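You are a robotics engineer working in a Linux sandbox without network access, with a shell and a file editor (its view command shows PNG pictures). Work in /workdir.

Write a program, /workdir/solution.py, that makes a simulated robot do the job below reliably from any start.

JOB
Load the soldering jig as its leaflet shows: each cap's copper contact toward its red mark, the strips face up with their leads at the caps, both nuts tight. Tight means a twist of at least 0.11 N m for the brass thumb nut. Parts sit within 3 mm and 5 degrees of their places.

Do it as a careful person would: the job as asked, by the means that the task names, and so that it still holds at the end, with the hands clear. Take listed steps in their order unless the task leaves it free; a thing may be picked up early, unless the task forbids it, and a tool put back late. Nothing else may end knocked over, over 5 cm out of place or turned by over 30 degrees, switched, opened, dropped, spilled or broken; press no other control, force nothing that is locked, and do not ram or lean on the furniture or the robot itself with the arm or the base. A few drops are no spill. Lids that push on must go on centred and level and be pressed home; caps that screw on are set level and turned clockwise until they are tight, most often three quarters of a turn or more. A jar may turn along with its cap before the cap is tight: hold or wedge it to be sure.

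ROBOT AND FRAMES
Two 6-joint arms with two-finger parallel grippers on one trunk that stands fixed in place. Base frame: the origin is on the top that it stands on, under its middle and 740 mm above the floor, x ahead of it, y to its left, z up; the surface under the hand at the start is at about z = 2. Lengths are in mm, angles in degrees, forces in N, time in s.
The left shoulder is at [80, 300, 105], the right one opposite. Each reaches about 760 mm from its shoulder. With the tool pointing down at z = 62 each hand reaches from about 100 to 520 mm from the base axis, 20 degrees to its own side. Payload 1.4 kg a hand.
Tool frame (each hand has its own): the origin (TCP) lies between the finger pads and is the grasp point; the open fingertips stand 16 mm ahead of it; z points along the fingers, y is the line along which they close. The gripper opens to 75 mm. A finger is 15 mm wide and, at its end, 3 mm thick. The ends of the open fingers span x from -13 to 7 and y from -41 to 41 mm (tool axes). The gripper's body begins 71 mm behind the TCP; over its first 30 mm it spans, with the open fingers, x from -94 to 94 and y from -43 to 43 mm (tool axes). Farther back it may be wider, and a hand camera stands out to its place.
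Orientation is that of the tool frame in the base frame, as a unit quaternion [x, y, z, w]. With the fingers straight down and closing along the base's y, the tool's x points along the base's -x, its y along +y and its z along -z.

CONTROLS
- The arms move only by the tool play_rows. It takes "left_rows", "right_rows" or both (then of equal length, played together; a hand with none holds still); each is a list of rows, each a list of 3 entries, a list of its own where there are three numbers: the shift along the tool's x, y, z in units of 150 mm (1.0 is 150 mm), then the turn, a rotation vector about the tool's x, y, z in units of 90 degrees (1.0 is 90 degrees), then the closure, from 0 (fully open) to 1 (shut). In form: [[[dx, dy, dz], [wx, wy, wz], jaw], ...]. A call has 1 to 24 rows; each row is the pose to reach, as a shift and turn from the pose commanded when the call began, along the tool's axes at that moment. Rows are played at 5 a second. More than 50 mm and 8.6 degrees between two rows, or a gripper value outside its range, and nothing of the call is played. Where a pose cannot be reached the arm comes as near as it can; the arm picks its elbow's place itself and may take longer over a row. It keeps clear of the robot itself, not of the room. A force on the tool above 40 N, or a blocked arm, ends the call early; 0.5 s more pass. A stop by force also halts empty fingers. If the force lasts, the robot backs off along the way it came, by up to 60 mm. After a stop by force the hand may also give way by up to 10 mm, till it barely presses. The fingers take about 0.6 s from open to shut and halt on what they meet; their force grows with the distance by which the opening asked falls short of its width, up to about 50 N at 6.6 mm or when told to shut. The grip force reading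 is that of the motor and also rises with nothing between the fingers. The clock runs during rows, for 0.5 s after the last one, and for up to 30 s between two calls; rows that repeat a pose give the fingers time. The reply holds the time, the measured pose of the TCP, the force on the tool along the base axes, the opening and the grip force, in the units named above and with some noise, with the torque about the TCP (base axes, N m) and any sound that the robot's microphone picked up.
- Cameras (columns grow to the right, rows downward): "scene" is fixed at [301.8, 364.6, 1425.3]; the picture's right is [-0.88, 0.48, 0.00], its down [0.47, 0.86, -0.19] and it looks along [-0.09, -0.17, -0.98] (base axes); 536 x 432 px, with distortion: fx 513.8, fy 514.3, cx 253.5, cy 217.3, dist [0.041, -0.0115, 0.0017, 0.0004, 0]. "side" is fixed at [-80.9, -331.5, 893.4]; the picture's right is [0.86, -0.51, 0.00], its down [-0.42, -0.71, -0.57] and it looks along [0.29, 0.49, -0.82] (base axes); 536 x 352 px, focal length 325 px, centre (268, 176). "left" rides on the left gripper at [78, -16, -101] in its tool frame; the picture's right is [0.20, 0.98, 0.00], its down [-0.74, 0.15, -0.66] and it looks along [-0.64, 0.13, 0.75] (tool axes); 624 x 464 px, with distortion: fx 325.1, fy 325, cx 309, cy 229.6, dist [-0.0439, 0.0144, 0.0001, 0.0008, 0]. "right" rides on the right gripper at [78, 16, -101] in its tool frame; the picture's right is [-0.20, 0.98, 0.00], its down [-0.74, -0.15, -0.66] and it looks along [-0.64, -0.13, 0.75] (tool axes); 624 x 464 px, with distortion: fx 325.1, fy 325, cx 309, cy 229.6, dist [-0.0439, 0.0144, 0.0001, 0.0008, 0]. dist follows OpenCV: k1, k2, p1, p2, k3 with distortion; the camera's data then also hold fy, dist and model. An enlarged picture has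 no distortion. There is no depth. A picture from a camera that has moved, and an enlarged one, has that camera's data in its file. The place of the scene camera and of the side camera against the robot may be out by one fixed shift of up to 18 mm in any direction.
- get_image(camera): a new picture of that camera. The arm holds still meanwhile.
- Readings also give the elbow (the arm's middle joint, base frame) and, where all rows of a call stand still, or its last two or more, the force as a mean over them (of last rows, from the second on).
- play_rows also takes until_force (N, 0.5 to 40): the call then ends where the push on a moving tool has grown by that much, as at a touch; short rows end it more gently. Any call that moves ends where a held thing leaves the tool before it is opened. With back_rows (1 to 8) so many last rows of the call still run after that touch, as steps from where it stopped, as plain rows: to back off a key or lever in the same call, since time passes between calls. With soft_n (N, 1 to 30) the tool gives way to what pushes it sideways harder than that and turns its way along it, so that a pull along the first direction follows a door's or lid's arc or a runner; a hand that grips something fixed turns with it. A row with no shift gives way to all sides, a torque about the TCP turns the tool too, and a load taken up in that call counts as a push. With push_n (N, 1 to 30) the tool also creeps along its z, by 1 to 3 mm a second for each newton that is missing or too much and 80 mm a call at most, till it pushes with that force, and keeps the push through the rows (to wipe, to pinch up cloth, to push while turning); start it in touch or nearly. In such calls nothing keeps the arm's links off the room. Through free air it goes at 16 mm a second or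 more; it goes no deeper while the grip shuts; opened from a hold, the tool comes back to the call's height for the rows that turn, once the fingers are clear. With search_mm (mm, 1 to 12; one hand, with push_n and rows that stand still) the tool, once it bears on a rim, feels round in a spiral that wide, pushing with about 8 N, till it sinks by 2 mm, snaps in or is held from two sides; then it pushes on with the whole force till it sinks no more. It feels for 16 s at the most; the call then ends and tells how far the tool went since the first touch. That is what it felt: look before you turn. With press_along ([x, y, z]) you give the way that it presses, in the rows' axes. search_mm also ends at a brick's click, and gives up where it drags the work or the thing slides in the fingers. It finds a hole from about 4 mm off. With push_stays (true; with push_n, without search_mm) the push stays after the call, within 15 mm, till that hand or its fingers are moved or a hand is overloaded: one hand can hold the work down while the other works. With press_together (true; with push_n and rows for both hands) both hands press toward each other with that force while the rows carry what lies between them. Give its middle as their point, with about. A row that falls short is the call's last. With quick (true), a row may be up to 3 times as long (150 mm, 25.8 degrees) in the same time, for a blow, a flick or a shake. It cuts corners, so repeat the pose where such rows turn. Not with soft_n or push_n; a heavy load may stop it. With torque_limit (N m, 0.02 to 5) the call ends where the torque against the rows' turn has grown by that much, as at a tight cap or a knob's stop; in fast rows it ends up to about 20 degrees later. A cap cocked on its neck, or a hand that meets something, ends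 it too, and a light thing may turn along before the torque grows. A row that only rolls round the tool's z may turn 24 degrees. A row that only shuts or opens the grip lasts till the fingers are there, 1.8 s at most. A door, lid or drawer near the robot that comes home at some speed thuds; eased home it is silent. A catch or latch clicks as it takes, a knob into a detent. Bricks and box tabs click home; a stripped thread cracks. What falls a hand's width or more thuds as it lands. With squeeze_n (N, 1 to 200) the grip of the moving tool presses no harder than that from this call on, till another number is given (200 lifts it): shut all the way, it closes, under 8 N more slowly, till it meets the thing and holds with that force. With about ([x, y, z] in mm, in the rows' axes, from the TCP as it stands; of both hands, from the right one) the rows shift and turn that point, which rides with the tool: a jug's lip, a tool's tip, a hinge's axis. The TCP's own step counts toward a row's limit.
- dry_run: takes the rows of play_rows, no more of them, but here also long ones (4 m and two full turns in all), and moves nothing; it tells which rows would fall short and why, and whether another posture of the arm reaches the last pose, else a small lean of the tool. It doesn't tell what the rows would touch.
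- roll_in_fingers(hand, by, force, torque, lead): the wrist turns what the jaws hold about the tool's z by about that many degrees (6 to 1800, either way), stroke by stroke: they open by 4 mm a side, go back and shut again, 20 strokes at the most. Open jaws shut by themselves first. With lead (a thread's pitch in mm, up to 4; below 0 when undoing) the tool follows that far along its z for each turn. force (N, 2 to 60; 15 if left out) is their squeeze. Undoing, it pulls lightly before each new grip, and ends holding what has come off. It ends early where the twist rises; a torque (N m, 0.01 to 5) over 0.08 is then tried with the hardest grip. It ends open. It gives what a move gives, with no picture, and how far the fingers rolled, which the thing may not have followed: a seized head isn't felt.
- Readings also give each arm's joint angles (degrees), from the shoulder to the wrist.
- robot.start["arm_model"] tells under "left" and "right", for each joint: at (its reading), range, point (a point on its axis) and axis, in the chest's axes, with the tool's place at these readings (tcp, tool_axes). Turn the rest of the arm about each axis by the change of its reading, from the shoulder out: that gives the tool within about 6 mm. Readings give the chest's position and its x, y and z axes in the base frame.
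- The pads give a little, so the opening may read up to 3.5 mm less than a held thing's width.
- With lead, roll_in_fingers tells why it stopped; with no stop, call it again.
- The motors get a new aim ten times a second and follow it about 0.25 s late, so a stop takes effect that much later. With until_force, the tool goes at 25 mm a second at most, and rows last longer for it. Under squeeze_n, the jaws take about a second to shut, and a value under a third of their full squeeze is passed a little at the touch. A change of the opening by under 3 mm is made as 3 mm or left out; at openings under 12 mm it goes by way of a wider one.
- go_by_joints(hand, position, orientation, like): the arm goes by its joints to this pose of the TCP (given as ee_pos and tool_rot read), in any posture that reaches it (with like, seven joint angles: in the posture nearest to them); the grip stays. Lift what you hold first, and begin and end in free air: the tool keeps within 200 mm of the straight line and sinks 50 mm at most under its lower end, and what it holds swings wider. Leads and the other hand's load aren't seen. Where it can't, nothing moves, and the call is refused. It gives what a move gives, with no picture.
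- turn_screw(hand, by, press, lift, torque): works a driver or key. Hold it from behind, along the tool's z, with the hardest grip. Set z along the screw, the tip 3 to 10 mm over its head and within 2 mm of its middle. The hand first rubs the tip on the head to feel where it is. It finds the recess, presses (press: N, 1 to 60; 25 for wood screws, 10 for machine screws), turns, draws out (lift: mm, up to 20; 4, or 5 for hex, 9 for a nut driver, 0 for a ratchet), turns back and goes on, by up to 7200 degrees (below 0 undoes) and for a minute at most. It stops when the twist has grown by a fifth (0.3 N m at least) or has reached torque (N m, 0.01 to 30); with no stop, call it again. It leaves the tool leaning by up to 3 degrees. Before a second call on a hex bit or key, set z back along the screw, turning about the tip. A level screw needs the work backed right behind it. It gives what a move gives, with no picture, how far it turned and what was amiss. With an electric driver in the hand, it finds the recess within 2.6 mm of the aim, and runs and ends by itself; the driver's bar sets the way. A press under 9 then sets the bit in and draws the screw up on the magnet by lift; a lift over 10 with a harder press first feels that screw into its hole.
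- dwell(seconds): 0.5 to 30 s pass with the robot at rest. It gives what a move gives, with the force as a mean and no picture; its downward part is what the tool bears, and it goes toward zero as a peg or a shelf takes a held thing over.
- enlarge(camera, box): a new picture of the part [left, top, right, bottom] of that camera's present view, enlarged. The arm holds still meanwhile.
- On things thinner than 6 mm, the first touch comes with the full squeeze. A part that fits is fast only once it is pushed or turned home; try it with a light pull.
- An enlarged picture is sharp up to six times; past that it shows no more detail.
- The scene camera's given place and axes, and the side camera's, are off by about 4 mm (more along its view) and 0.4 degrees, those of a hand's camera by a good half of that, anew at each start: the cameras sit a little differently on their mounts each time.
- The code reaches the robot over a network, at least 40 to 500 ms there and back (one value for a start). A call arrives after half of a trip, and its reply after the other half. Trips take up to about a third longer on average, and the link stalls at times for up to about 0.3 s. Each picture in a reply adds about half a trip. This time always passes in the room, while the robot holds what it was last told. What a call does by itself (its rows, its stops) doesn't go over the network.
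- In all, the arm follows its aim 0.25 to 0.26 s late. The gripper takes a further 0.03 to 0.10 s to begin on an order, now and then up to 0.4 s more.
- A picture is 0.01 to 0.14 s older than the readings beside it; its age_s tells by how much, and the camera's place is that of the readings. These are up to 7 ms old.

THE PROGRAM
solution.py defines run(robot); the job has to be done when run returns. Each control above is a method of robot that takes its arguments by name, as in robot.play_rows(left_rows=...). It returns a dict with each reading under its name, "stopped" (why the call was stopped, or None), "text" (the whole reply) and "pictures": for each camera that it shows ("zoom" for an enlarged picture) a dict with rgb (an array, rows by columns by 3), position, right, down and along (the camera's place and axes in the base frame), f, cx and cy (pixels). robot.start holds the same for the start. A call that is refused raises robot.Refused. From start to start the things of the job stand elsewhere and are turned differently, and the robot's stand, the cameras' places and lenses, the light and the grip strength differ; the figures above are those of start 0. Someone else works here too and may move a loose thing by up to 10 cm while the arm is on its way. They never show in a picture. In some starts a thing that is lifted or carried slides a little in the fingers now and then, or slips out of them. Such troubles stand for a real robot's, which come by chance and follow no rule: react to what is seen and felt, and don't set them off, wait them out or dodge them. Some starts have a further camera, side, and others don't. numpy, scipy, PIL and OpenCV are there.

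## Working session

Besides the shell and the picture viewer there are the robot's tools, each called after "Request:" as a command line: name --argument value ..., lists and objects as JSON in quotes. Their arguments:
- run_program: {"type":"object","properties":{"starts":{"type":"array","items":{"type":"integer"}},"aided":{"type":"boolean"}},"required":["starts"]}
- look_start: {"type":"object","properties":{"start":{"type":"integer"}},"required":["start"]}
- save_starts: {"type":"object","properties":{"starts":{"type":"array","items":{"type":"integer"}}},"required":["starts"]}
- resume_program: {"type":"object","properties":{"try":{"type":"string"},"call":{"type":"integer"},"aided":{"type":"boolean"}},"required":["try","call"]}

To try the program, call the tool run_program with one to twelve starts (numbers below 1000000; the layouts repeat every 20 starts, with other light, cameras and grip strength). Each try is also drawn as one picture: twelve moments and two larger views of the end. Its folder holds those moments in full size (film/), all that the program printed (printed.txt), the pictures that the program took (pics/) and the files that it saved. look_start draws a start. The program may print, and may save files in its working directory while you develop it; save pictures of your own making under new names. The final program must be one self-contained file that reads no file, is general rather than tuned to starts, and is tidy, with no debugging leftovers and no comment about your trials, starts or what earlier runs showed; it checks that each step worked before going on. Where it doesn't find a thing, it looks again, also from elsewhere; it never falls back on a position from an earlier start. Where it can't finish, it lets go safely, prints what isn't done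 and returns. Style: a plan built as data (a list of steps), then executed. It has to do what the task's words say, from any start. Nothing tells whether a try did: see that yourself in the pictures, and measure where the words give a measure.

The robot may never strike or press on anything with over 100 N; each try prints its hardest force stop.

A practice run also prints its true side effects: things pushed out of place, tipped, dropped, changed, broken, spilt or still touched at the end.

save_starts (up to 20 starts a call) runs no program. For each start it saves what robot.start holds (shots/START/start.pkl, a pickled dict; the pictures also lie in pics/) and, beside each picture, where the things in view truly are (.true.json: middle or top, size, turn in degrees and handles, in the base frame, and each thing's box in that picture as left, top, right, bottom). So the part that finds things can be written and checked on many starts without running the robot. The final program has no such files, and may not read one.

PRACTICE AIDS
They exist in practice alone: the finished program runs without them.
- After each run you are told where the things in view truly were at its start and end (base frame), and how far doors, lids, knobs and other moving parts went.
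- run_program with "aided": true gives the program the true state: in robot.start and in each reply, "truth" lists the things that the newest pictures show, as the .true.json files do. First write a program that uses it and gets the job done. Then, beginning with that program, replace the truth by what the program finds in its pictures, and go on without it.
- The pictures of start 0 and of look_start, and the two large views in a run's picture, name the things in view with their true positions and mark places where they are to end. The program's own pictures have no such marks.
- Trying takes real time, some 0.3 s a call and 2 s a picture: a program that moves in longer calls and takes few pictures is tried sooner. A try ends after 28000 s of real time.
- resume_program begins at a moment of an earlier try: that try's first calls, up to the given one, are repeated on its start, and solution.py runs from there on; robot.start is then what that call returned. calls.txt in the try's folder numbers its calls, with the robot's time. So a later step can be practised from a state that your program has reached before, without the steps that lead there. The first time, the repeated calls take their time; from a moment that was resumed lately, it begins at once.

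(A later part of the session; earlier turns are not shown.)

```bash
cd /workdir && cat src/3_*.py
```

```text
# ------------------------------------------------------------------------------ vision

def colour_evidence(log, colour):
    """From 0 where the colour surely is not to 1 where it is; shade counts less than hue."""
    change = log - LOG_COLOURS[colour].astype(np.float32)
    light = change.mean(-1)
    return np.exp(-(((change - light[..., None]) ** 2).sum(-1) / .25 ** 2 + (light / .45) ** 2) / 2)


class Picture:
    """An image with its camera's pose; `hidden` marks the pixels that the gripper covers."""

    def __init__(self, data):
        self.rgb = np.asarray(data["rgb"])
        self.pose = np.eye(4)
        axes = np.column_stack([data["right"], data["down"], data["along"]])
        self.pose[:3, :3] = Rotation.from_matrix(axes).as_matrix()
        self.pose[:3, 3] = data["position"]
        self.focal = np.array([data["f"], data.get("fy", data["f"])])
        self.middle = np.array([data["cx"], data["cy"]])
        self.dist = data.get("dist", np.zeros(5))
        self.size = np.array(self.rgb.shape[1::-1])
        self.hidden = np.zeros(self.rgb.shape[:2], np.uint8)
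        self.log = np.log(cv2.GaussianBlur(self.rgb.astype(np.float32), (0, 0), .6) + 12)
        coarse = self.log[::4, ::4]
        red, green, blue = coarse.transpose(2, 0, 1)
        mat = coarse[(green > red + .12) & (green > blue + .03)]
        self.cast = np.float32(np.median(mat, 0) - LOG_COLOURS["mat"] if len(mat) > 100 else 0)

    @property
    def eye(self):
        return self.pose[:3, 3]

    def depth(self, points):
        return (points - self.eye) @ self.pose[:3, 2]

    def project(self, points):
        d = (points - self.eye) @ self.pose[:3, :3]
        x, y = (d[..., i] / np.maximum(d[..., 2], 1e-3) for i in (0, 1))
        k1, k2, p1, p2, k3 = self.dist
        r = np.minimum(x * x + y * y, 2.5)
        g = 1 + r * (k1 + r * (k2 + r * k3))
        return self.middle + self.focal * np.stack(
            [x * g + 2 * p1 * x * y + p2 * (r + 2 * x * x),
             y * g + p1 * (r + 2 * y * y) + 2 * p2 * x * y], -1)

    def shows(self, points):
        uv = self.project(points)
        inside = ((uv > 3) & (uv < self.size - 4)).all(-1) & (self.depth(points) > 20)
        u, v = uv[inside].astype(int).T
        inside[inside] = self.hidden[v, u] == 0
        return inside

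    def cover(self, cloud):
        """Hide what lies behind these balls (x, y, z, radius)."""
        radii = (cloud[:, 3] + 8) * self.focal[0] / self.depth(cloud[:, :3])
        for (u, v), radius in zip(self.project(cloud[:, :3]), radii):
            cv2.circle(self.hidden, (int(u), int(v)), int(radius), 1, -1)

    def box_around(self, points):
        """A box to enlarge, in the picture's own proportions, that holds these points."""
        uv = self.project(np.asarray(points, float))
        half = self.size / 2 * np.clip((np.ptp(uv, axis=0) / self.size).max(), 1 / 6, 1)
        middle = np.clip((uv.min(0) + uv.max(0)) / 2, half, self.size - half)
        return [int(v) for v in (*(middle - half), *(middle + half))]

    def sample(self, image, uv):
        uv = uv.astype(np.float32)
        return cv2.remap(image, uv[..., 0], uv[..., 1], cv2.INTER_LINEAR,
                         borderMode=cv2.BORDER_REPLICATE)


def ray_hits(solid, eye, rays):
    """How far along each ray the solid is met (infinity for a miss)."""
    def slab(i, low, high):
        step = np.where(abs(rays[:, i]) < 1e-9, 1e-9, rays[:, i])
        a, b = (low - eye[i]) / step, (high - eye[i]) / step
        return np.minimum(a, b), np.maximum(a, b)

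    def tube(x, y, radius):
        e = eye[:2] - (x, y)
        a, b = (rays[:, :2] ** 2).sum(1) + 1e-12, rays[:, :2] @ e
        root = np.sqrt(np.maximum(b * b - a * (e @ e - radius ** 2), 0))
        return (-b - root) / a, (-b + root) / a

    spans = [slab(2, *solid.z)]
    if solid.radius:
        spans.append(tube(*solid.centre, solid.radius))
    else:
        spans += [slab(i, *span(solid.half[i], solid.centre[i])) for i in (0, 1)]
    near, far = np.max([s[0] for s in spans], 0), np.min([s[1] for s in spans], 0)
    for hole in solid.holes:
        a, b = tube(*hole)
        near = np.where((a < near) & (near < b), b, near)
    return np.where((near < far) & (near > 0), near, np.inf)


def first_hits(bodies, eye, rays):
    """Index and distance of the first solid on each ray; the last index is the ground."""
    reach = [ray_hits(solid, apply(inv(T), eye), rays @ T[:3, :3])
             for solids, T in bodies for solid in solids] + [np.full(len(rays), 1e6)]
    return np.argmin(reach, 0), np.min(reach, 0)


def outline(solid, eye, step):
    """Points on the solid's outline as seen from the eye, with their outward normals."""
    points, normals = [], []
    if not solid.radius:
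        for n in np.array([(1, 0), (0, 1), (-1, 0), (0, -1)]):
            along = n[::-1] * solid.half
            t = np.linspace(-1, 1, max(2, int(2 * norm(along) / step)) + 2)[1:-1, None]
            points.append(solid.centre + n * solid.half + t * along)
            normals.append(np.tile(n, (len(t), 1)))
    rims = [(*solid.centre, solid.radius, 1)] if solid.radius else []
    for x, y, radius, sign in rims + [(*hole, -1) for hole in solid.holes]:
        a = np.linspace(0, 2 * np.pi, max(10, int(6.3 * radius / step)), endpoint=False)
        ring = np.column_stack([np.cos(a), np.sin(a)])
        points.append((x, y) + radius * ring)
        normals.append(sign * ring)
    points, normals = np.vstack(points), np.vstack(normals)
    facing = ((eye[:2] - points) * normals).sum(1) > 0
    return np.c_[points, np.where(facing, *solid.z)], np.c_[normals, np.zeros(len(points))]


@dataclass
class Edges:
    """Edge points of a model in one picture and the changes of colour expected across them."""
    points: np.ndarray      # in the model's frame
    uv: np.ndarray
    normals: np.ndarray     # in the picture, pointing outward
    changes: np.ndarray     # two alternatives, as the ground is mat or table


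def visible_edges(picture, solids, T, others=(), pixels=4):
    eye = apply(inv(T), picture.eye)
    step = pixels * norm(eye) / picture.focal[0]
    parts = [(i, *outline(s, eye, step)) for i, s in enumerate(solids) if s.sharp]
    owner = np.concatenate([np.full(len(p), i) for i, p, _ in parts])
    points, normals = (np.vstack([part[k] for part in parts]) for k in (1, 2))
    shown = picture.shows(apply(T, points))
    owner, points, normals = owner[shown], points[shown], normals[shown]

    world, rays = apply(T, points), apply(T, points) - picture.eye
    tangents = np.cross((0, 0, 1), normals) @ T[:3, :3].T
    outward = unit(np.cross(rays, tangents))
    outward *= np.sign((outward * (normals @ T[:3, :3].T)).sum(1))[:, None]
    uv, depth = picture.project(world), picture.depth(world)
    across = unit(picture.project(world + .1 * tangents) - uv)[:, ::-1] * (1, -1)
    across *= np.sign((across * (picture.project(world + .1 * outward) - uv)).sum(1))[:, None]

    bodies = [(solids, T), *others]
    aside = outward * (1.5 * depth / picture.focal[0])[:, None]
    index, reach = first_hits(bodies, picture.eye, np.vstack([rays - aside, rays + aside]))
    inner, outer = np.split(index, 2)
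    names = [s.colour for body, _ in bodies for s in body]
    tints = np.array([[LOG_COLOURS[n] for n in names + [ground]] for ground in ("mat", "table")])
    changes = (tints[:, outer] - tints[:, inner]).transpose(1, 0, 2)
    good = ((inner == owner) & (norm(changes[:, 0], axis=1) > .1)
            & (np.split(reach, 2)[1] > 1 - 4 / depth))
    return Edges(points[good], uv[good], across[good], unit(changes[good]))


def match_edges(picture, edges, reach):
    """Offset in pixels from each edge point to the edge in the image, and whether one is there."""
    steps = np.arange(-reach - 2, reach + 2.1, .5)
    line = edges.uv[:, None] + steps[:, None] * edges.normals[:, None]
    beside = (edges.normals[:, ::-1] * (1, -1))[:, None]
    profile = sum(picture.sample(picture.log, line + k * beside) for k in (-1.5, 0, 1.5)) / 3
    change = profile[:, 6:] - profile[:, :-6]
    strength = np.einsum("nsc,nkc->nsk", change, edges.changes).max(2)
    peak = strength > .55 * (norm(change, axis=2) + .03)
    peak[:, [0, -1]] = False
    peak[:, 1:-1] &= (strength[:, 1:-1] >= strength[:, :-2]) & (strength[:, 1:-1] > strength[:, 2:])
    score = peak * np.minimum(strength, .35 + .3 * strength) * np.exp(-.6 * (steps[3:-3] / reach) ** 2)
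    rows, best = np.arange(len(score)), score.argmax(1).clip(1, score.shape[1] - 2)
    found = (score[rows, best] > 0) & (strength[rows, best] > .12)

    window = np.exp(profile[rows[:, None], best[:, None] + np.arange(-1, 8)])
    rise = window[:, -1] - window[:, 0]
    share = ((window - window[:, :1]) * rise[:, None]).sum((1, 2)) / ((rise ** 2).sum(1) + 1e-6)
    return steps[best + 3] + np.clip(2.25 - share / 2, -1, 1), found


@dataclass
class Fit:
    pose: np.ndarray
    matched: int = 0
    share: float = 0.

    def good(self, share=.5, count=25):
        return self.share >= share and self.matched >= count


def fit_edges(pictures, edges_of, start, guess, pivot, spread, reaches):
    """The pose near `guess` that lays a model's edges on those in the pictures.

    It is tied to `start` by `spread`, the likely shifts and turns in the axes of `pivot`.
    """
    spread, carried = np.asarray(spread, float), inv(pivot) @ start
    change = inv(pivot) @ guess @ inv(carried)
    x = np.r_[change[:3, 3], turn_of(change)]

    def moved(x):
        return pivot @ pose(x[:3], x[3:]) @ carried

    for reach in reaches:
        pairs, expected = [], 0
        for picture in pictures:
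            edges = edges_of(picture, moved(x))
            if len(edges.uv):
                offset, found = match_edges(picture, edges, reach)
                target = edges.uv + offset[:, None] * edges.normals
                pairs.append((picture, edges.points[found], target[found], edges.normals[found]))
                expected += len(found)
        if not pairs:
            return Fit(start)

        def misses(x):
            return np.concatenate([((p.project(apply(moved(x), X)) - target) * n).sum(1)
                                   for p, X, target, n in pairs])

        for i in range(4):
            r = misses(x)
            J = np.column_stack([(misses(x + 1e-3 * e) - r) / 1e-3 for e in np.eye(6)])
            w = 1 / (1 + (r / max(.5, reach / (3 + 1.5 * i))) ** 2) ** 2
            x = x - np.linalg.solve(J.T @ (J * w[:, None]) + np.diag(spread ** -2),
                                    J.T @ (w * r) + x / spread ** 2)
    scale = np.concatenate([p.focal[0] / p.depth(apply(start, X)) for p, X, _, _ in pairs])
    matched = int((abs(misses(x)) < np.maximum(1.2, .35 * scale)).sum())
    return Fit(moved(x), matched, matched / expected)


def slide_edges(picture, edges_of, poses, reach):
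    """The best of the given poses, and the same shifted by up to `reach` px to fit the picture."""
    smooth = cv2.GaussianBlur(picture.log, (0, 0), 1.3)
    stride = 1 if reach < 16 else 2
    slopes = np.dstack([cv2.copyMakeBorder(cv2.Sobel(smooth, -1, *d) / 8, *[reach] * 4, 0)
                        for d in ((1, 0), (0, 1))])
    best, choice = -np.inf, (poses[0], poses[0])
    for T in poses:
        edges = edges_of(picture, T)
        if not len(edges.uv):
            continue
        weights = np.einsum("nd,nkc->ndck", edges.normals, edges.changes).reshape(-1, 6, 2)
        votes = sum(
            (slopes[v:v + 2 * reach + 1:stride, u:u + 2 * reach + 1:stride] @ w).max(2).clip(-.02, .06)
            for (u, v), w in zip(edges.uv.round().astype(int), weights.astype(np.float32)))
        if votes.max() > best:
            shift = np.array(np.unravel_index(votes.argmax(), votes.shape))[::-1] * stride - reach
            depth = picture.depth(apply(T, edges.points)).mean()
            best, choice = votes.max(), (T, pose(picture.pose[:3, :2] @ (shift * depth / picture.focal)) @ T)
    return choice


def locate(pictures, solids, start, spread, others=(), search=0, turns=(0,), pivot=None,
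           reaches=(5, 3, 2)):
    """Fit a model, first looking `search` mm and the given turns around `start`."""
    def edges_of(picture, T, pixels=4):
        return visible_edges(picture, solids, T, others, pixels)

    first_start = start  #DBG
    guess, pivot = start, start if pivot is None else pivot
    if search:
        first = pictures[0]
        reach = int(search * first.focal[0] / norm(first.eye - start[:3, 3])) + 2
        start, guess = slide_edges(first, lambda p, T: edges_of(p, T, 7),
                                   [pivot @ flat(yaw=a) @ inv(pivot) @ start for a in turns], reach)
    fit = fit_edges(pictures, edges_of, start, guess, pivot, spread, reaches)
    dev_fit(pictures, edges_of, fit, solids, dict(start=first_start, spread=spread, others=others, search=search, turns=turns, pivot=pivot, reaches=reaches))  #DBG
    return fit


def best_lane(pictures, solids, fit, spread, others, pivot=None):
    """A row of holes also fits one hole off, so try the neighbouring places too."""
    shifted = [locate(pictures, solids, fit.pose @ flat(y=y), spread, others, pivot=pivot, reaches=(8, 5, 3, 2))
               for y in span(LANE_PITCH)]
    return max(fit, *(f for f in shifted if f.matched > fit.matched / 2), fit, key=lambda f: f.share)


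class TopView:
    """Pictures laid onto a level plane, with the mat's colour as the reference for the rest."""

    def __init__(self, pictures, frame, corners, height, cell):
        self.frame, self.cell, self.corner = frame, cell, np.array(corners)[:, 0]
        x, y = np.meshgrid(*(np.arange(*ends, cell) for ends in corners))
        points = apply(frame, np.dstack([x, y, np.full(x.shape, height)]))
        self.log = np.zeros((*x.shape, 3), np.float32)
        self.known = np.zeros(x.shape, bool)
        for picture in pictures:
            shown = picture.shows(points) & ~self.known
            self.log[shown] = (picture.sample(picture.log, picture.project(points)) - picture.cast)[shown]
            self.known |= shown

    def evidence(self, colour):
        return colour_evidence(self.log, colour) * self.known

    def find(self, solids, colours, turns, count):
        """The best (score, pose) where the model's colours show inside and not around it."""
        radius = int((max(norm(np.abs(s.centre) + s.half) + s.radius for s in solids) + 10) / self.cell)
        axis = self.cell * np.arange(-radius, radius + 1)
        grid = np.dstack([*np.meshgrid(axis, axis), np.full((len(axis),) * 2, -1e5)])
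        index, _ = first_hits([(solids, np.eye(4))], np.array([0, 0, 1e5]), grid.reshape(-1, 3))
        names = np.array([s.colour for s in solids] + [""])[index].reshape(grid.shape[:2])
        ring = cv2.getStructuringElement(cv2.MORPH_ELLIPSE, (2 * round(7 / self.cell) + 1,) * 2)
        layers = []
        for colour in colours:
            inside = (names == colour).astype(np.float32)
            around = cv2.dilate(inside, ring) - inside
            layers.append((self.evidence(colour), inside / inside.sum() - around / around.sum()))
        best, yaws = np.full(self.known.shape, -1.), np.zeros(self.known.shape)
        for yaw in turns:
            turn = cv2.getRotationMatrix2D((radius, radius), -float(yaw), 1)
            score = np.mean([cv2.filter2D(image, -1, cv2.warpAffine(mask, turn, mask.shape), borderType=0)
                             for image, mask in layers], 0)
            yaws[score > best] = yaw
            best = np.maximum(best, score)
        found = []
        for _ in range(count):
            row, col = np.unravel_index(best.argmax(), best.shape)
            place = flat(*self.corner + self.cell * np.array([col, row]), 0, yaws[row, col])
            found.append((best[row, col], self.frame @ place))
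            body = cv2.boxPoints(((float(col), float(row)), footprint(solids) / self.cell + 4, yaws[row, col]))
            cv2.fillConvexPoly(best, body.round().astype(np.int32), -1)
        return found
```

```bash
cd /workdir && cat src/4_*.py
```

```text
# -------------------------------------------------------------------------------- arms
# A hand's frame is the tool frame moved to the fingertips. Joints are counted as azimuth,
# shoulder, elbow, wrist pitch, wrist yaw and roll.

SIDES = dict(left=1, right=-1)
JOINT_LOW = np.array([-148, -88, 25, -88, -88, -118])
JOINT_HIGH = np.array([148, 118, 175, 88, 88, 118])
JOINT_FRICTION = np.array([.07, .22, .12, .45, .45, .45])    # how far a joint trails its aim
JOINT_STIFFNESS = np.array([250, 400, 350, 15, 15, 10])       # N m a radian
SHAKE = np.outer((3, -3, 2.4, -2.4, 1.8, -1.8, 1.2, -1.2, .6, 0), JOINT_FRICTION * (1, 1, -1, -1, 1, 1))
FLEX = .08      # mm a newton that the fingertips give upward without the readings showing it
TIP_AHEAD, FULL_OPENING = 16, 75
LINKS = (((0, 1, 0), (20, 0, 0)), ((0, 1, 0), (0, 0, 264)), ((0, 1, 0), (245, 0, 60)),
         ((0, 0, 1), (74, 0, 0)), ((1, 0, 0), (0, 0, 0)))
WRIST_TO_HAND = pose((166.3 + TIP_AHEAD, 0, -44), (0, 90, 0))

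# Cross-sections (z, x range, y range) of a finger, from its pad, and of the parts behind it.
FINGER = ((.4, (-5.8, 5.6), (0, 2.8)), (-11.5, (-16.5, 5.6), (0, 5)), (-25, (-27, 6), (0, 7.6)),
          (-66, (-45, 10), (0, 23)), (-87, (-45, 12), (0, 26)))
PALM = ((-84, (-96, 12), span(72)), (-125, (-96, 12), span(72)))
WRIST = ((-125, (-96, 12), span(45)), (-190, (-110, 10), span(45)))
FINGER_OUTLINE = np.array([(5.3, 7.2, -24.5), (5.5, 2.6, .3), (4.7, 0, 0), (-5.6, 0, 0), (-16, 0, -11.5)])


def shoulder(side):
    return np.array([60., 300 * SIDES[side], 105])


def link_frames(side, joints):
    frames = [flat(*shoulder(side), joints[0])]
    for (axis, offset), angle in zip(LINKS, joints[1:] - (0, 90, 0, 0, 0)):
        frames.append(frames[-1] @ pose(offset, np.multiply(axis, angle)))
    return frames + [frames[-1] @ WRIST_TO_HAND]


def joints_for(side, hand):
    """Inverse kinematics; out of reach, the elbow comes out straighter than its limit."""
    wrist = hand @ inv(WRIST_TO_HAND)
    centre, along = wrist[:3, 3] - shoulder(side), wrist[:3, 0]
    azimuth = math.atan2(centre[1], centre[0])
    ahead, aside, up = along @ flat(yaw=math.degrees(azimuth))[:3, :3]
    slope = math.atan2(ahead, up) % (2 * math.pi)
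    r, h = norm(centre[:2]) - 20 - 74 * math.sin(slope), centre[2] - 74 * math.cos(slope)
    upper, fore = 264, math.hypot(245, 60)
    bend = math.acos(np.clip((r * r + h * h - upper ** 2 - fore ** 2) / (2 * upper * fore), -1, 1))
    lift = math.atan2(r, h) - math.atan2(fore * math.sin(bend), upper + fore * math.cos(bend))
    elbow = bend + math.atan2(60, 245)
    joints = np.degrees([azimuth, lift, elbow, slope - lift - elbow, math.asin(np.clip(aside, -1, 1)), 0])
    unrolled = link_frames(side, joints)[-1]
    joints[5] = yaw_of(inv(unrolled) @ hand)
    return joints


def spring(side, joints, force):
    """How far the joints must be aimed beyond their place for the fingertips to push so."""
    frames = link_frames(side, joints)
    axes = [(0, 0, 1), *(axis for axis, _ in LINKS)]
    torques = [T[:3, :3] @ axis @ np.cross((frames[-1] - T)[:3, 3], force) for T, axis in zip(frames, axes)]
    return np.degrees(torques / JOINT_STIFFNESS / 1000)


def joint_margin(joints):
    return min((joints - JOINT_LOW).min(), (JOINT_HIGH - joints).min())


def section_corners(sections):
    return np.array([[(x, y, z) for x, y in itertools.product(xs, ys)] for z, xs, ys in sections], float)


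def gripper_corners(opening):
    """For either finger and for the palm, the corners of each cross-section."""
    finger = section_corners(FINGER) + (0, opening / 2, 0)
    return [finger, finger * (1, -1, 1), section_corners(PALM)]


def finger_edges(picture, T):
    """The silhouettes of the fully open fingertips."""
    parts = []
    for sign in (1, -1):
        corners = (FINGER_OUTLINE + (0, FULL_OPENING / 2, 0)) * (1, sign, 1)
        middle = picture.project(apply(T, corners.mean(0)))
        for a, b, count in zip(corners, corners[1:], (14, 3, 8, 8)):
            points = np.linspace(a, b, count + 2)[1:-1]
            uv = picture.project(apply(T, points))
            across = unit(uv[-1] - uv[0])[::-1] * (1, -1)
            parts.append((points, uv, np.tile(across * np.sign(across @ (uv[0] - middle)), (count, 1))))
    points, uv, normals = (np.vstack(column) for column in zip(*parts))
    changes = unit(np.array([LOG_COLOURS[c] - LOG_COLOURS["black"] for c in ("mat", "table")]))
    return Edges(points, uv, normals, np.tile(changes, (len(uv), 1, 1)))


class Calibration:
    """Where a hand truly is for given joint readings, learnt from its sightings of the jig."""
    # base shift and tilt, joint offsets, joint sag under gravity, hand shift and turn
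    SPREAD = np.array([12, 12, 6, .3, .3, *[2] * 6, .5, 1, 3, 3, 4, 4, 4, .4, .4, .4])
    NOISE = np.array([.7, .7, .7, .17, .17, .17])

    def __init__(self, side):
        self.side, self.values, self.sightings = side, np.zeros(len(self.SPREAD)), []
        self.local = np.eye(4)      # what the latest sighting left unexplained

    def terms(self, joints, values):
        upper, fore, hand = np.radians(np.cumsum(joints[1:4]))
        yaw = math.radians(joints[4])
        wrist_load = .22 * math.sin(hand) * math.cos(yaw)
        elbow_load = wrist_load + .55 * math.sin(fore - .2)
        loads = (elbow_load + .8 * math.sin(upper), elbow_load, wrist_load,
                 -.12 * math.cos(hand) * math.sin(yaw))
        base = pose(shoulder(self.side) + values[:3], (*values[3:5], 0)) @ pose(-shoulder(self.side))
        return base, values[5:11] + (0, *values[11:15] * loads, 0), pose(values[15:18], values[18:])

    def predicted(self, joints, values):
        base, offsets, tool = self.terms(joints, values)
        return base @ link_frames(self.side, joints + offsets)[-1] @ tool

    def hand(self, joints):
        return self.predicted(joints, self.values) @ self.local

    def joints(self, hand):
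        base, _, tool = self.terms(np.zeros(6), self.values)
        joints = true = joints_for(self.side, inv(base) @ hand @ inv(tool @ self.local))
        for _ in range(2):
            joints = true - self.terms(joints, self.values)[1]
        return joints

    def learn(self, joints, hand):
        def misses(values):
            changes = [inv(seen) @ self.predicted(q, values) for q, seen in self.sightings]
            return np.r_[np.ravel([np.r_[T[:3, 3], turn_of(T)] / self.NOISE for T in changes]),
                         values / self.SPREAD]

        if all(abs(q - joints).max() > 12 for q, _ in self.sightings):
            self.sightings.append((joints, hand))
            self.values = least_squares(misses, self.values, x_scale=self.SPREAD, max_nfev=4,
                                        loss="soft_l1", f_scale=2).x
        self.local = inv(self.predicted(joints, self.values)) @ hand


class Arm:
    """One arm, moved and read in the world frame."""

    def __init__(self, robot, side):
        self.robot, self.side, self.calibration = robot, side, Calibration(side)
        self.jaw, self.idle, self.bias = 0., 0., np.zeros(6)
        self.read(robot.start)
        self.forget_aim()
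        self.mount = self.given_mount = inv(self.reading) @ Picture(robot.start["pictures"][side]).pose

    @property
    def hand(self):
        return self.calibration.hand(self.joints)

    @property
    def unloaded_hand(self):
        """Where the fingertips are while they bear on something, the arm's give allowed for."""
        return raised(self.hand, FLEX * max(0, self.force[2] - self.idle))

    def read(self, reply):
        tool = pose(reply[f"{self.side}_ee_pos"])
        tool[:3, :3] = Rotation.from_quat(reply[f"{self.side}_tool_rot"]).as_matrix()
        self.reading = tool @ flat(z=TIP_AHEAD)
        self.joints = joints_for(self.side, self.reading)
        self.width = reply[f"{self.side}_gripper_width"]
        self.force = np.array(reply.get(f"{self.side}_mean force", reply[f"{self.side}_contact_force"]))
        self.torque = np.array(reply[f"{self.side}_wrist_torque"])
        self.reply = reply

    def forget_aim(self):
        """After a stop of either arm, rows count from about where the hand is."""
        self.aim, self.aim_known = self.reading, False
        self.target, self.trail = self.joints, np.zeros(6)

    def restore_aim(self):
        """In free air: state the aim outright, so that rows count from a known pose."""
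        if not self.aim_known:
            joints = np.clip(self.joints, JOINT_LOW + 1, JOINT_HIGH - 1)
            self.aim = link_frames(self.side, joints)[-1]
            tool = self.aim @ flat(z=-TIP_AHEAD)
            self.read(self.robot.go_by_joints(
                hand=self.side, position=tool[:3, 3].tolist(), like=self.reply[f"{self.side}_joint angles"],
                orientation=Rotation.from_matrix(tool[:3, :3]).as_quat().tolist()))
            self.aim_known = True

    def set_out(self):
        """Before a long move: drop what held only at the last place."""
        self.calibration.local, self.bias = np.eye(4), np.zeros(6)
        self.restore_aim()

    def play(self, aims, **options):
        """Send poses, as the robot reckons them, as rows."""
        back = flat(z=-TIP_AHEAD)
        for first in range(0, len(aims), 24):
            batch = aims[first:first + 24]
            changes = [inv(self.aim @ back) @ T @ back for T in batch]
            rows = [[(T[:3, 3] / 150).tolist(), (turn_of(T) / 90).tolist(), self.jaw] for T in changes]
            self.read(self.robot.play_rows(**{f"{self.side}_rows": rows}, **options))
            self.aim = batch[-1]
            dev_trace(self, options)  #DBG
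            if self.reply["stopped"] or any("out of reach" in key for key in self.reply):
                note("   STOPPED", self.side, self.reply["stopped"], [k for k in self.reply if "reach" in k])  #DBG
                self.forget_aim()
                raise Stopped(f"the {self.side} arm stopped: {self.reply['stopped'] or 'out of reach'}")

    def follow(self, route, step=35, rest=2, shake=False, **options):
        """Go through joint readings, leading each joint by its friction.

        A shake at the end, which dies away, leaves each joint free of its friction.
        """
        if min(map(joint_margin, route)) < -.5:
            raise Trouble(f"a pose is out of the {self.side} arm's reach")
        aims, command = [], joints_for(self.side, self.aim)
        for joints in route:
            self.trail = np.clip(self.trail + 5 * (joints - self.target), -JOINT_FRICTION, JOINT_FRICTION)
            goal = np.clip(joints + self.bias + self.trail, JOINT_LOW + .3, JOINT_HIGH - .3)
            aims += self.rows_between(command, goal, step)
            self.target, command = joints, goal
        if shake:
            self.trail = np.zeros(6)
            aims += [link_frames(self.side, self.target + self.bias + swing)[-1] for swing in SHAKE]
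        self.play(aims + aims[-1:] * rest, **options)

    def rows_between(self, start, goal, step):
        for count in itertools.count(1):
            aims = [link_frames(self.side, q)[-1] for q in np.linspace(start, goal, count + 1)]
            if all(norm((inv(A) @ B)[:3, 3]) < step and norm(turn_of(inv(A) @ B)) < 7.5
                   for A, B in zip(aims, aims[1:])):
                return aims[1:]

    def line(self, hand, step=8, **options):
        """Move the fingertips straight to a pose."""
        start = self.hand
        change = inv(start) @ hand
        count = int(max(norm(change[:3, 3]) / step, norm(turn_of(change)) / 5)) + 1
        poses = [start @ pose(change[:3, 3] * t, turn_of(change) * t) for t in np.linspace(0, 1, count + 1)[1:]]
        self.follow([self.calibration.joints(T) for T in poses], **options)

    def within_reach(self, hand):
        """The pose, drawn toward the shoulder as far as the arm's reach demands."""
        inward = unit((shoulder(self.side) - hand[:3, 3]) * (1, 1, 0))
        poses = (pose(way * inward) @ hand for way in range(0, 120, 3))
        return next((T for T in poses if joint_margin(self.calibration.joints(T)) > 1), hand)

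    def lift(self, height, step=6):
        self.line(self.within_reach(raised(self.hand, height)), step)

    def press(self, steps, **options):
        """In touch with something: go through (pose, force) pairs."""
        route = [self.calibration.joints(T) for T, _ in steps]
        self.follow([q + spring(self.side, q, force) for q, (_, force) in zip(route, steps)], **options)

    def settle(self, hand, within=1., reach=0, tries=3):
        """Move to a pose until the fingertips, and points `reach` mm from them, are that near."""
        for _ in range(tries):
            self.line(hand, rest=1, shake=True)
            self.bias = np.clip(self.bias + .3 * (self.target - self.joints), -.5, .5)
            change = inv(hand) @ self.hand
            note("      settle", self.hand[:3, 3] - hand[:3, 3], turn_of(change), level=2)  #DBG
            if norm(change[:3, 3]) + reach * math.radians(norm(turn_of(change))) < within:
                break

    def touch_down(self, depth, step=1.2):
        """Lower the hand until it bears on something; its pose at first touch, or None."""
        start, self.idle = self.calibration.hand(self.target), self.force[2]
        for drop in np.arange(step, depth + step, step):
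            self.follow([self.calibration.joints(raised(start, -drop))], rest=3)
            note("      down", drop, self.hand[2, 3] - start[2, 3] + drop, self.force, level=2)  #DBG
            if self.force[2] - self.idle > 5:
                return self.unloaded_hand
        return None

    def set_opening(self, width, squeeze=200):
        self.jaw = float(np.clip(1 - width / FULL_OPENING, 0, 1))
        self.play([self.aim] * (2 if width else 5), squeeze_n=squeeze)

    def adopt(self, data):
        """A picture from this hand's camera, placed in the world and with the gripper masked."""
        picture = Picture(data)
        self.joints = joints_for(self.side, picture.pose @ inv(self.given_mount))
        picture.pose = self.mount
        for corners in gripper_corners(self.width):
            for near, far in zip(corners, corners[1:]):
                hull = cv2.convexHull(picture.project(np.vstack([near, far])).round().astype(np.int32))
                cv2.fillConvexPoly(picture.hidden, hull, 1)
        picture.hidden = cv2.dilate(picture.hidden, np.ones((7, 7), np.uint8))
        picture.pose = self.hand @ self.mount
        return picture

    def look(self):
        return self.adopt(self.robot.get_image(camera=self.side)["pictures"][self.side])

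    def look_closer(self, picture, points):
        box = picture.box_around(points)
        return self.adopt(self.robot.enlarge(camera=self.side, box=box)["pictures"]["zoom"])

    def find_fingertips(self):
        """Correct the camera's place on the hand by where it sees the open fingers."""
        wide = self.look()
        hand = self.hand
        close = self.look_closer(wide, apply(hand, [(0, -56, -25), (0, 56, -25), (0, 0, 8)]))
        wide.pose = close.pose = hand @ self.mount
        fit = Fit(slide_edges(wide, finger_edges, [hand], 16)[1])
        for picture in (wide, close):
            fit = fit_edges([picture], finger_edges, hand, fit.pose, hand, (3, 3, 3, .01, .01, .01), (5, 3))
        note("fingertips", self.side, (inv(hand) @ fit.pose)[:3, 3], fit.share)  #DBG
        if fit.good(.6):
            self.mount = inv(fit.pose) @ close.pose
        return fit.good(.6)
```

```bash
cd /workdir && cat src/5_*.py src/6_*.py
```

```text
# ------------------------------------------------------------------------------- parts

@dataclass(eq=False)
class Grip:
    hand: np.ndarray        # in the part's frame
    width: float
    opening: float
    cost: float
    seats: bool = True      # whether the part can be seated when held like this


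def grips(tip, yaws, width, opening, pitches=(0, -15, 15, -30, 30), leans=(0,), cost=0, steepest=30):
    """Grips at one spot of a part; those that lean or pitch too steeply only move it aside."""
    found = []
    for lean, pitch, yaw in itertools.product(leans, pitches, yaws):
        rise = np.abs(np.sin(np.radians((pitch, lean)))) @ (4, .4 * opening)
        awkward = abs(pitch) / 10 + max(pitch - 10, 0) / 8 + abs(lean) / 3
        found.append(Grip(hand_pose(tip + rise * UP, yaw, pitch, lean), width, opening, cost + awkward,
                          not lean and abs(pitch) <= steepest))
    return found


@dataclass(eq=False)
class Kind:
    name: str
    solids: list
    colour: str             # what it mostly shows from above, and how clearly at the least
    clear: float
    turns: range            # the yaws that differ in outline
    alike: tuple            # the yaws that make no difference at all
    seats: list             # in the jig's frame, in the order of loading
    entry: float            # how far above its seat it begins to engage
    grips: list
    squeeze: float
    spots: list             # where it may be put down for a new grip
    play: tuple             # how far from its seat it may be seen, along x and y
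    tip: float = 0          # how far it is tipped to enter a recess; 0 if it goes onto pins

    @property
    def height(self):
        return max(s.z[1] for s in self.solids if s.sharp)

    @property
    def reach(self):
        return footprint(self.solids).max() / 2

    def corners(self, margin=0):
        x, y = footprint(self.solids) / 2 + margin
        return np.array(list(itertools.product(span(x), span(y), (0, self.height))))

    def overlap(self, A, B):
        """Whether two such parts would lie on one another."""
        width = footprint(self.solids).min()
        end = np.r_[footprint(self.solids) - width, 0] / 2
        a, b = (apply(T, np.linspace(-end, end, 30))[:, :2] for T in (A, B))
        return norm(a[:, None] - b, axis=2).min() < width + 3


BOARD_SPOTS = [(112, y, BOARD_TOP) for y in (-130, -78, -26, 26, 78, 130)]
MAT_SPOTS = [(x, y, MAT_TOP) for x in (20, 100, 180) for y in (-195, 195)]
ANY_TILT = dict(pitches=(0, -15, 15, -30, 30, 45), leans=(0, -9, 9))

CAPS = Kind(
    "cap", CAP, "blue", clear=.15, turns=range(0, 360, 10), alike=(0,),
    seats=[flat(0, y, BOARD_TOP) for y in LANES[::-1]], entry=2.4, play=(1, 1), tip=8, squeeze=30,
    grips=(grips((0, 0, 6.2), (90, -90), 12.6, 24, **ANY_TILT)
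           + grips((0, 0, 6.2), (0, 180), 26, 37, cost=.5, **ANY_TILT)),
    spots=[flat(*spot, yaw) for spot in BOARD_SPOTS[2:] for yaw in range(0, 360, 45)])
PLATES = Kind(
    "keeper plate", PLATE, "steel", clear=.38, turns=range(0, 360, 4), alike=(0,),
    seats=[flat(z=17.5)], entry=PIN_TOP - 17.5, play=(1.8, 1.8), squeeze=45,
    grips=(grips((-29.2, 0, 6), (0, 180), 59.2, 73, steepest=15)
           + grips((-29.2, 0, 6), (90, -90), 10, 24, cost=2, steepest=-1, **ANY_TILT)),
    spots=[flat(x, 215, MAT_TOP, yaw) for x in (105, 45) for yaw in (90, -90)])
STRIPS = Kind(
    "strip", STRIP, "white", clear=.55, turns=range(0, 180, 3), alike=(0,),
    seats=[flat(105, y, RAIL_TOP) for y in LANES], entry=2, play=(1.7, 1.1), tip=14, squeeze=22,
    grips=[grip for x, cost in ((-18, 0), (8, 1), (-32, 1))
           for grip in grips((x, 0, -3.5), (0, 180), 10.4, 21, (0, -15, 15, 30), cost=cost)],
    spots=[flat(105, y, 27) for y in (-78, -26)])
BARS = Kind(
    "pressure bar", BAR, "yellow", clear=.15, turns=range(0, 180, 2), alike=(0, 180),
    seats=[flat(STUD_X, 0, 26.6)], entry=STUD_TOP - 26.6, play=(1.4, 1.4), squeeze=45,
    grips=([grip for z, opening, cost in ((4, 24, 0), (6, 19, 1.5), (8, 17.5, 3))
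            for grip in grips((0, 0, z), (90,), 14, opening, cost=cost)]
           + [grip for y in (-70, 70, -100, 100)
              for grip in grips((0, y, 3), (90,), 14, 24, leans=(0, -9, 9), cost=abs(y) / 18, steepest=-1)]),
    spots=[flat(105, -195, MAT_TOP, 90), flat(-70, -60, MAT_TOP), flat(112, 0, 27.3)])
NUTS = Kind(
    "nut", NUT, "brass", clear=.4, turns=range(1), alike=tuple(range(0, 360, 20)),
    seats=[flat(STUD_X, y, THREAD_TOP) for y in (STUD_Y, -STUD_Y)], entry=STUD_TOP - THREAD_TOP,
    play=(1.5, 1.5), squeeze=25,
    grips=(grips((0, 0, 3), (0,), 25.4, 38, steepest=0, **ANY_TILT)
           + grips((0, 0, 6), (0,), 25.4, 36, (-15, 30, 45), cost=1.5, steepest=0)),
    spots=[flat(*spot) for spot in BOARD_SPOTS + MAT_SPOTS])
KINDS = (CAPS, PLATES, STRIPS, BARS, NUTS)


@dataclass(eq=False)
class Part:
    kind: Kind
    pose: np.ndarray
    seat: int = None        # which seat it is in, if any


def marked_side(pictures, kind, T):
    """Positive if the copper contact or the leads are on the side that T says, else negative."""
    if kind is CAPS:
        points = np.array([(x, y, 4.25) for x in (-13.5, -10.5) for y in (-4.5, -1.5, 1.5, 4.5)])
    else:
        points = np.array([(x, y, 2) for x in np.arange(-73, -62, .7) for y in np.arange(-3.5, 3.6, .7)])
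    vote = 0
    for picture in pictures:
        for sign in (1, -1):
            world = apply(T, points * (sign, sign, 1))
            seen = picture.shows(world)
            if kind is CAPS:
                seen &= first_hits([(CAP[2:3], T)], picture.eye, world - picture.eye)[1] > 1
            if seen.mean() > .45:
                log = picture.sample(picture.log, picture.project(world[seen])[None])[0] - picture.cast
                if kind is CAPS:
                    vote += sign * (np.mean(log[:, 0] > log[:, 2] - .1) - .4)
                else:
                    vote += sign * (min(np.ptp(np.percentile(log[:, 1], (5, 80))), .4) - .2)
    return vote


def measure(pictures, part, spread, others, search=0, turns=(0,), pivot=None):
    """Fit a part, turning it end for end where its marks say so."""
    kind = part.kind
    solids = HELD_NUT if kind is NUTS and pivot is not None else kind.solids
    fit = locate(pictures, solids, part.pose, spread, others, search, turns, pivot)
    if kind in (CAPS, STRIPS) and pivot is None and marked_side(pictures, kind, fit.pose) < -.1:
        fit = locate(pictures, kind.solids, fit.pose @ flat(yaw=180), spread, others)
    return fit


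class Bench:
    """What is known of the work place. The jig, as first seen, fixes the world frame."""
    AREA = ((-130, 480), (-520, 520))       # where parts may lie, in the jig's frame

    def __init__(self, robot):
        self.robot, self.parts = robot, []
        self.jig = self.rack = self.leaflet = self.overview = None
        self.camera_error = np.eye(4)

    def bodies(self, *without):
        rack = [] if self.rack is None else [(RACK, self.rack)]
        return [(JIG, self.jig), *rack, *((p.kind.solids, p.pose) for p in self.parts if p not in without)]

    def room(self, *without):
        return Room([*self.bodies(*without), (LEAFLET, self.leaflet), (NEIGHBOURS, self.jig), (ROBOT, np.eye(4))])

    def loose(self, kind):
        return [p for p in self.parts if p.kind is kind and p.seat is None]

    def seated(self, kind):
        return [p for p in self.parts if p.kind is kind and p.seat is not None]

    def support(self, kind, T, without=None, margin=-2):
        """Height of the highest thing under a part's outline."""
        x, y = footprint(kind.solids) / 2 + margin
        grid = np.array([(a, b, 0) for a in np.linspace(-x, x, int(x / 2) + 2)
                         for b in np.linspace(-y, y, int(y / 2) + 2)])
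        if kind.solids[0].radius:
            grid = grid[norm(grid, axis=1) <= x]
        eye = np.array([*T[:2, 3], 1e5])
        reach = first_hits(self.bodies(without), eye, apply(flat(*T[:2, 3], 0, yaw_of(T)), grid) - eye)[1]
        return max(MAT_TOP, (1 - reach.min()) * 1e5)

    def scene(self, points=None):
        """A picture from the scene camera, enlarged around the points if there are any."""
        if points is None:
            picture = self.overview = Picture(self.robot.get_image(camera="scene")["pictures"]["scene"])
        else:
            box = self.overview.box_around(points)
            picture = Picture(self.robot.enlarge(camera="scene", box=box)["pictures"]["zoom"])
        picture.pose = self.camera_error @ picture.pose
        return picture

    def find_jig(self):
        spread = (20, 20, 20, .4, .4, 4)
        view = TopView([self.scene()], np.eye(4), ((50, 750), (-500, 700)), BOARD_TOP, 4)
        for _, guess in view.find(JIG, ("wood", "rail"), range(-45, 46, 3), 2):
            fit = locate([self.overview], JIG, guess, spread, search=10)
            close = self.scene(apply(fit.pose, [(x, y, 0) for x in (-50, 210) for y in span(170)]))
            fit = locate([close], JIG, fit.pose, spread)
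            if fit.good():
                self.jig = flat(*fit.pose[:2, 3], 0, yaw_of(fit.pose))
                self.camera_error = self.jig @ inv(fit.pose)
                self.overview.pose = self.camera_error @ self.overview.pose
                note("jig", fit.pose[:3, 3], turn_of(fit.pose), fit.share)  #DBG
                return
        raise Trouble("the jig was not found")

    def find_leaflet(self):
        """The stand whose white front has the clearest lower and side borders."""
        def face(up, y):
            return up * LEAFLET_RIDGE / LEAFLET_HEIGHT, y, MAT_TOP + up

        half, picture = LEAFLET_WIDTH / 2, self.overview
        borders = [(face(up, s * (half - 5)), face(up, s * (half + 6))) for up in range(20, 220, 14) for s in (1, -1)]
        borders += [(face(6, y), (-6, y, MAT_TOP)) for y in range(-195, 200, 26)]
        places = np.array(list(itertools.product(range(200, 400, 3), range(-200, 200, 4), [0])))
        paper, best = colour_evidence(picture.log - picture.cast, "paper"), -np.inf
        for yaw in range(-10, 11, 2):
            points = apply(self.jig, places[:, None] + apply(flat(yaw=yaw), np.reshape(borders, (-1, 3))))
            seen = picture.sample(paper, picture.project(points))
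            score = (seen[:, ::2] - seen[:, 1::2]).mean(1)
            if score.max() > best:
                best, self.leaflet = score.max(), self.jig @ flat(*places[score.argmax()], yaw)
        note("leaflet", (inv(self.jig) @ self.leaflet)[:2, 3], yaw_of(self.leaflet), float(best))  #DBG

    def survey(self, kinds):
        """Find the loose parts of these kinds afresh with the scene camera."""
        (x0, x1), (y0, y1) = self.AREA
        xs, ys = np.linspace(x0, x1, 3), np.linspace(y0, y1, 5)
        tiles = [self.scene(apply(self.jig, [(x, y, 10) for x in xs[i:i + 2] for y in ys[j:j + 2]]))
                 for i in range(2) for j in range(4)]
        self.parts = [p for p in self.parts if p.seat is not None or p.kind not in kinds]
        for kind in kinds:
            self.spot(kind, tiles, lambda points: [self.scene(points)])

    def inspect(self, kind):
        """Look at the seats from above; a part that is not in its seat counts as loose again."""
        for part in self.seated(kind):
            seat = self.jig @ kind.seats[part.seat]
            picture = self.scene(apply(seat, kind.corners(60)))
            jig = locate([picture], JIG, self.jig, (.5, .5, .01, .01, .01, .1), self.bodies()[1:])
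            picture.pose = self.jig @ inv(jig.pose) @ picture.pose
            fit = measure([picture], part, (4, 4, .3, .3, .3, 4), self.bodies(part), 5)
            off = inv(part.pose) @ fit.pose
            note("  inspected", kind.name, part.seat, (inv(self.jig) @ jig.pose)[:2, 3], off[:3, 3], yaw_of(off), fit.share)  #DBG
            if not fit.good(.45):
                self.parts.remove(part)
            elif (abs(off[:2, 3]) > kind.play).any() or abs(yaw_of(off)) > 3.5 and kind is not NUTS:
                part.pose, part.seat = levelled(fit.pose), None

    def missing(self, kind):
        return len(kind.seats) - sum(p.kind is kind for p in self.parts)

    def spot(self, kind, pictures, closer):
        """Add the parts of a kind that show in the pictures and are not yet known."""
        level = RACK_TOP if kind is STRIPS else MAT_TOP
        top = next(s.z[1] for s in kind.solids if s.colour == kind.colour)
        view = TopView(pictures, self.jig, self.AREA, level + top, 3 if kind.reach > 100 else 2)
        turns = (0,) if kind is CAPS else kind.turns
        for score, T in view.find(kind.solids, (kind.colour,), turns, len(kind.seats) + 3):
            known = any(p.kind is kind and norm((p.pose - T)[:2, 3]) < 9 for p in self.parts)
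            if known or score < kind.clear or not self.missing(kind):
                continue
            on_rack = kind is STRIPS and self.rack is None
            part = Part(kind, raised(T, RACK_TOP if on_rack else self.support(kind, T)))
            fit = measure(closer(apply(part.pose, kind.corners(15))), part, (8, 8, 1.5, .3, .3, 10),
                          self.bodies(), 9, kind.turns if kind is CAPS else (0,))
            note("  spotted", kind.name, float(score), fit.share, (inv(self.jig) @ fit.pose)[:3, 3], yaw_of(fit.pose))  #DBG
            if fit.good(.55):
                part.pose = levelled(fit.pose)
                self.parts.append(part)
        if self.rack is None and self.loose(STRIPS):
            middle = np.median([p.pose[:2, 3] for p in self.loose(STRIPS)], 0)
            self.rack = flat(*middle, 0, np.median([yaw_of(p.pose) for p in self.loose(STRIPS)]))


# ---------------------------------------------------------------------------- planning

DETOUR_COST = 6     # of putting a part down for a new grip


class Room:
    """Solids to keep clear of."""

    def __init__(self, bodies):
        self.table = np.array([(*apply(T, (*s.centre, 0))[:2], math.radians(yaw_of(T)), *s.half, s.radius,
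                                *np.add(s.z, T[2, 3])) for solids, T in bodies for s in solids])

    def gap(self, cloud):
        """The least distance from balls (x, y, z, radius) to any solid or to the table."""
        x, y, yaw, half_x, half_y, radius, low, high = self.table[self.table[:, 7] > cloud[:, 2].min() - 30].T
        dx, dy, z = cloud[:, :1] - x, cloud[:, 1:2] - y, cloud[:, 2:3]
        along = abs(dx * np.cos(yaw) + dy * np.sin(yaw)) - half_x
        across = abs(dy * np.cos(yaw) - dx * np.sin(yaw)) - half_y
        side = np.hypot(along.clip(0), across.clip(0)) + np.maximum(along, across).clip(max=0) - radius
        level = np.maximum(low - z, z - high)
        distance = np.hypot(side.clip(0), level.clip(0)) + np.maximum(side, level).clip(max=0)
        return (np.minimum(distance.min(1), cloud[:, 2] - MAT_TOP) - cloud[:, 3]).min()


def skin(sections, spacing, radius):
    """Balls over the sides of a body that is given by the corners of its cross-sections."""
    balls = []
    for near, far in zip(sections, sections[1:]):
        step = spacing(near[0, 2])
        for corners in np.linspace(near, far, int(abs(far[0, 2] - near[0, 2]) / step) + 2):
            for i, j in ((0, 1), (1, 3), (3, 2), (2, 0)):
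                count = int(norm(corners[i] - corners[j]) / step) + 1
                balls += [(*p, radius(p[2])) for p in np.linspace(corners[i], corners[j], count, False)]
    return balls


@functools.cache
def hand_cloud(opening):
    """The hand as balls; the farther from the fingertips, the more room they ask for."""
    camera = [(78, y, -117, 32) for y in (-16, 16)] + [(40, 0, -140, 25)]
    return np.array(camera + [
        ball for sections in (*gripper_corners(opening), section_corners(WRIST))
        for ball in skin(sections, lambda z: 6 + min(-z, 80) / 4, lambda z: np.interp(-z, (15, 85), (0, 7)))])


@functools.cache
def part_cloud(kind):
    corners = kind.corners(10 if kind is STRIPS else 0).reshape(4, 2, 3).transpose(1, 0, 2)
    return np.array(skin(corners, lambda z: 14, lambda z: 0))


def arm_cloud(arm, joints, opening, load=None):
    """The hand, the forearm and a load (kind, pose in the hand) as balls in the world."""
    def placed(T, cloud):
        return np.c_[apply(T, cloud[:, :3]), cloud[:, 3]]

    hand, frames = arm.calibration.hand(joints), link_frames(arm.side, joints)
    elbow, wrist, roll = (frames[i][:3, 3] for i in (2, 3, 4))
    links = np.vstack([np.linspace(elbow, wrist, 6)[2:], [roll]])
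    clouds = [placed(hand, hand_cloud(opening)), np.c_[links, np.full(len(links), 55)]]
    if load:
        clouds.append(placed(hand @ load[1], part_cloud(load[0])))
    return np.vstack(clouds)


def strain(arm, hand, opening, room, above=24):
    """A cost that grows as the hand nears the arm's limits or other things, there and above."""
    joints = [arm.calibration.joints(raised(hand, height)) for height in (0, above)]
    margin = min(map(joint_margin, joints))
    if margin < 2:
        return np.inf
    gap = min(room.gap(arm_cloud(arm, q, opening)) for q in joints)
    return np.inf if gap < .2 else max(0, 12 - margin) / 4 + max(0, 3 - gap)


def tipped(kind, goal, lead, angle, back=0, above=0):
    """A part at its seat with the edge toward `lead` lowest, just clear of the floor."""
    rise = footprint(kind.solids)[1] / 2 * math.sin(math.radians(angle)) + .3
    turned = pose(goal[:3, 3] - back * lead + (rise + above) * UP, angle * np.cross(UP, lead))
    return turned @ flat(yaw=yaw_of(goal))


def best_tip(arm, kind, goal, grip, room):
    """The cost, lead and angle of the easiest way to tip a part toward one of the fingers."""
    across = unit((goal @ grip.hand)[:3, 1] * (1, 1, 0))
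    return min(((strain(arm, tipped(kind, goal, lead, kind.tip * share, 1.8) @ grip.hand, grip.width, room, 8)
                 + 6 * (1 - share), lead, kind.tip * share)
                for lead in (across, -across) for share in (1, .6, .3)), key=lambda way: way[0])


@dataclass
class Move:
    """One carry of a part."""
    cost: float
    part: Part = None
    arm: Arm = None
    grip: Grip = None
    origin: np.ndarray = None
    goal: np.ndarray = None
    seat: int = None            # none if the part is only put down for a new grip
    hold: np.ndarray = None     # the part's pose in the hand, while it is held

    def hand_at(self, T):
        return T @ inv(self.hold)


def best_move(bench, arms, kind, seat, failures=()):
    """The cheapest carry of a part to a seat, or the first of two by way of a resting spot.

    A part that lies on the seat goes first, and a way that has failed before costs more.
    """
    goal = bench.jig @ kind.seats[seat]
    on_seat = [part for part in bench.loose(kind) if kind.overlap(part.pose, goal)]
    seat_room, spot_room = bench.room(*on_seat), bench.room()
    spots = [bench.jig @ T for T in kind.spots]
    ways = [(arm, grip) for arm in arms for grip in kind.grips]

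    def easiest(arm, grip, T, room, above=24):
        turned = (T @ flat(yaw=turn) for turn in kind.alike)
        return min(((strain(arm, A @ grip.hand, grip.opening, room, above), A) for A in turned),
                   key=lambda pair: pair[0])

    @functools.cache
    def seating(arm, grip):
        if not grip.seats:
            return np.inf, goal
        cost, place = easiest(arm, grip, goal, seat_room, max(24, kind.entry + 5))
        if kind.tip and cost < np.inf:
            cost += best_tip(arm, kind, goal, grip, seat_room)[0]
        return cost, place

    @functools.cache
    def onward(i):
        return min((grip.cost + seating(arm, grip)[0] + easiest(arm, grip, spots[i], spot_room)[0]
                    for arm, grip in ways if seating(arm, grip)[0] < np.inf), default=np.inf)

    takes, best = [], Move(np.inf)
    for part in on_seat or bench.loose(kind):
        room = bench.room(part)
        failed = [f for f in failures if norm((f.origin - part.pose)[:2, 3]) < 15]
        for arm, grip in ways:
            if grip.cost < best.cost:
                cost, origin = easiest(arm, grip, part.pose, room)
                cost += grip.cost + sum(2 + 2 * (f.grip is grip) for f in failed if f.arm is arm)
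                takes.append(Move(cost, part, arm, grip, origin))
                if cost < best.cost and cost + seating(arm, grip)[0] < best.cost:
                    extra, place = seating(arm, grip)
                    best = Move(cost + extra, part, arm, grip, origin, place, seat)
    for take in sorted(takes, key=lambda move: move.cost):
        for i, spot in enumerate(spots):
            if (take.cost + DETOUR_COST < best.cost and norm((spot - take.origin)[:2, 3]) > 10
                    and bench.support(kind, spot, take.part, 4) < spot[2, 3] + .5):
                cost, place = easiest(take.arm, take.grip, spot, spot_room)
                cost += take.cost + DETOUR_COST
                if cost < best.cost and cost + onward(i) < best.cost:
                    best = replace(take, cost=cost + onward(i), goal=place)
    if best.part is None:
        raise Trouble(f"no {kind.name} can be brought to its place")
    return best


def route_to(arm, goal, room, opening, load=None, heights=(45, 65, 85, 110, 140)):
    """Joint readings that lead up, across and down to a pose, as low as is clear."""
    def lifted(T, height):
        return raised(T, max(0, height - T[2, 3]))

    def drawn_in(T, radius):
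        outward = T[:2, 3] - shoulder(arm.side)[:2]
        return flat(*unit(outward) * min(0, radius - norm(outward))) @ T

    def within_limits(T):
        return np.clip(arm.calibration.joints(arm.within_reach(T)), JOINT_LOW + 1, JOINT_HIGH - 1)

    best, start = (-np.inf, None), arm.hand
    for radius, height in itertools.product((None, 330, 240), heights):
        over = [lifted(start, height), lifted(goal, height)]
        if radius:
            over[1:1] = [drawn_in(T, radius) for T in over]
        route, gap = [within_limits(T) for T in over], np.inf
        for q in (q for a, b in zip(route, route[1:]) for q in np.linspace(a, b, int(abs(b - a).max() / 4) + 2)):
            gap = min(gap, room.gap(arm_cloud(arm, q, opening, load)))
            if gap <= best[0]:
                break
        if gap > best[0]:
            best = gap, route
        if gap > 14:
            break
    note("    route", float(best[0]), radius, height, level=2)  #DBG
    if best[0] < 1:
        raise Trouble(f"the {arm.side} arm has no clear way")
    return [*best[1], within_limits(goal)]
```

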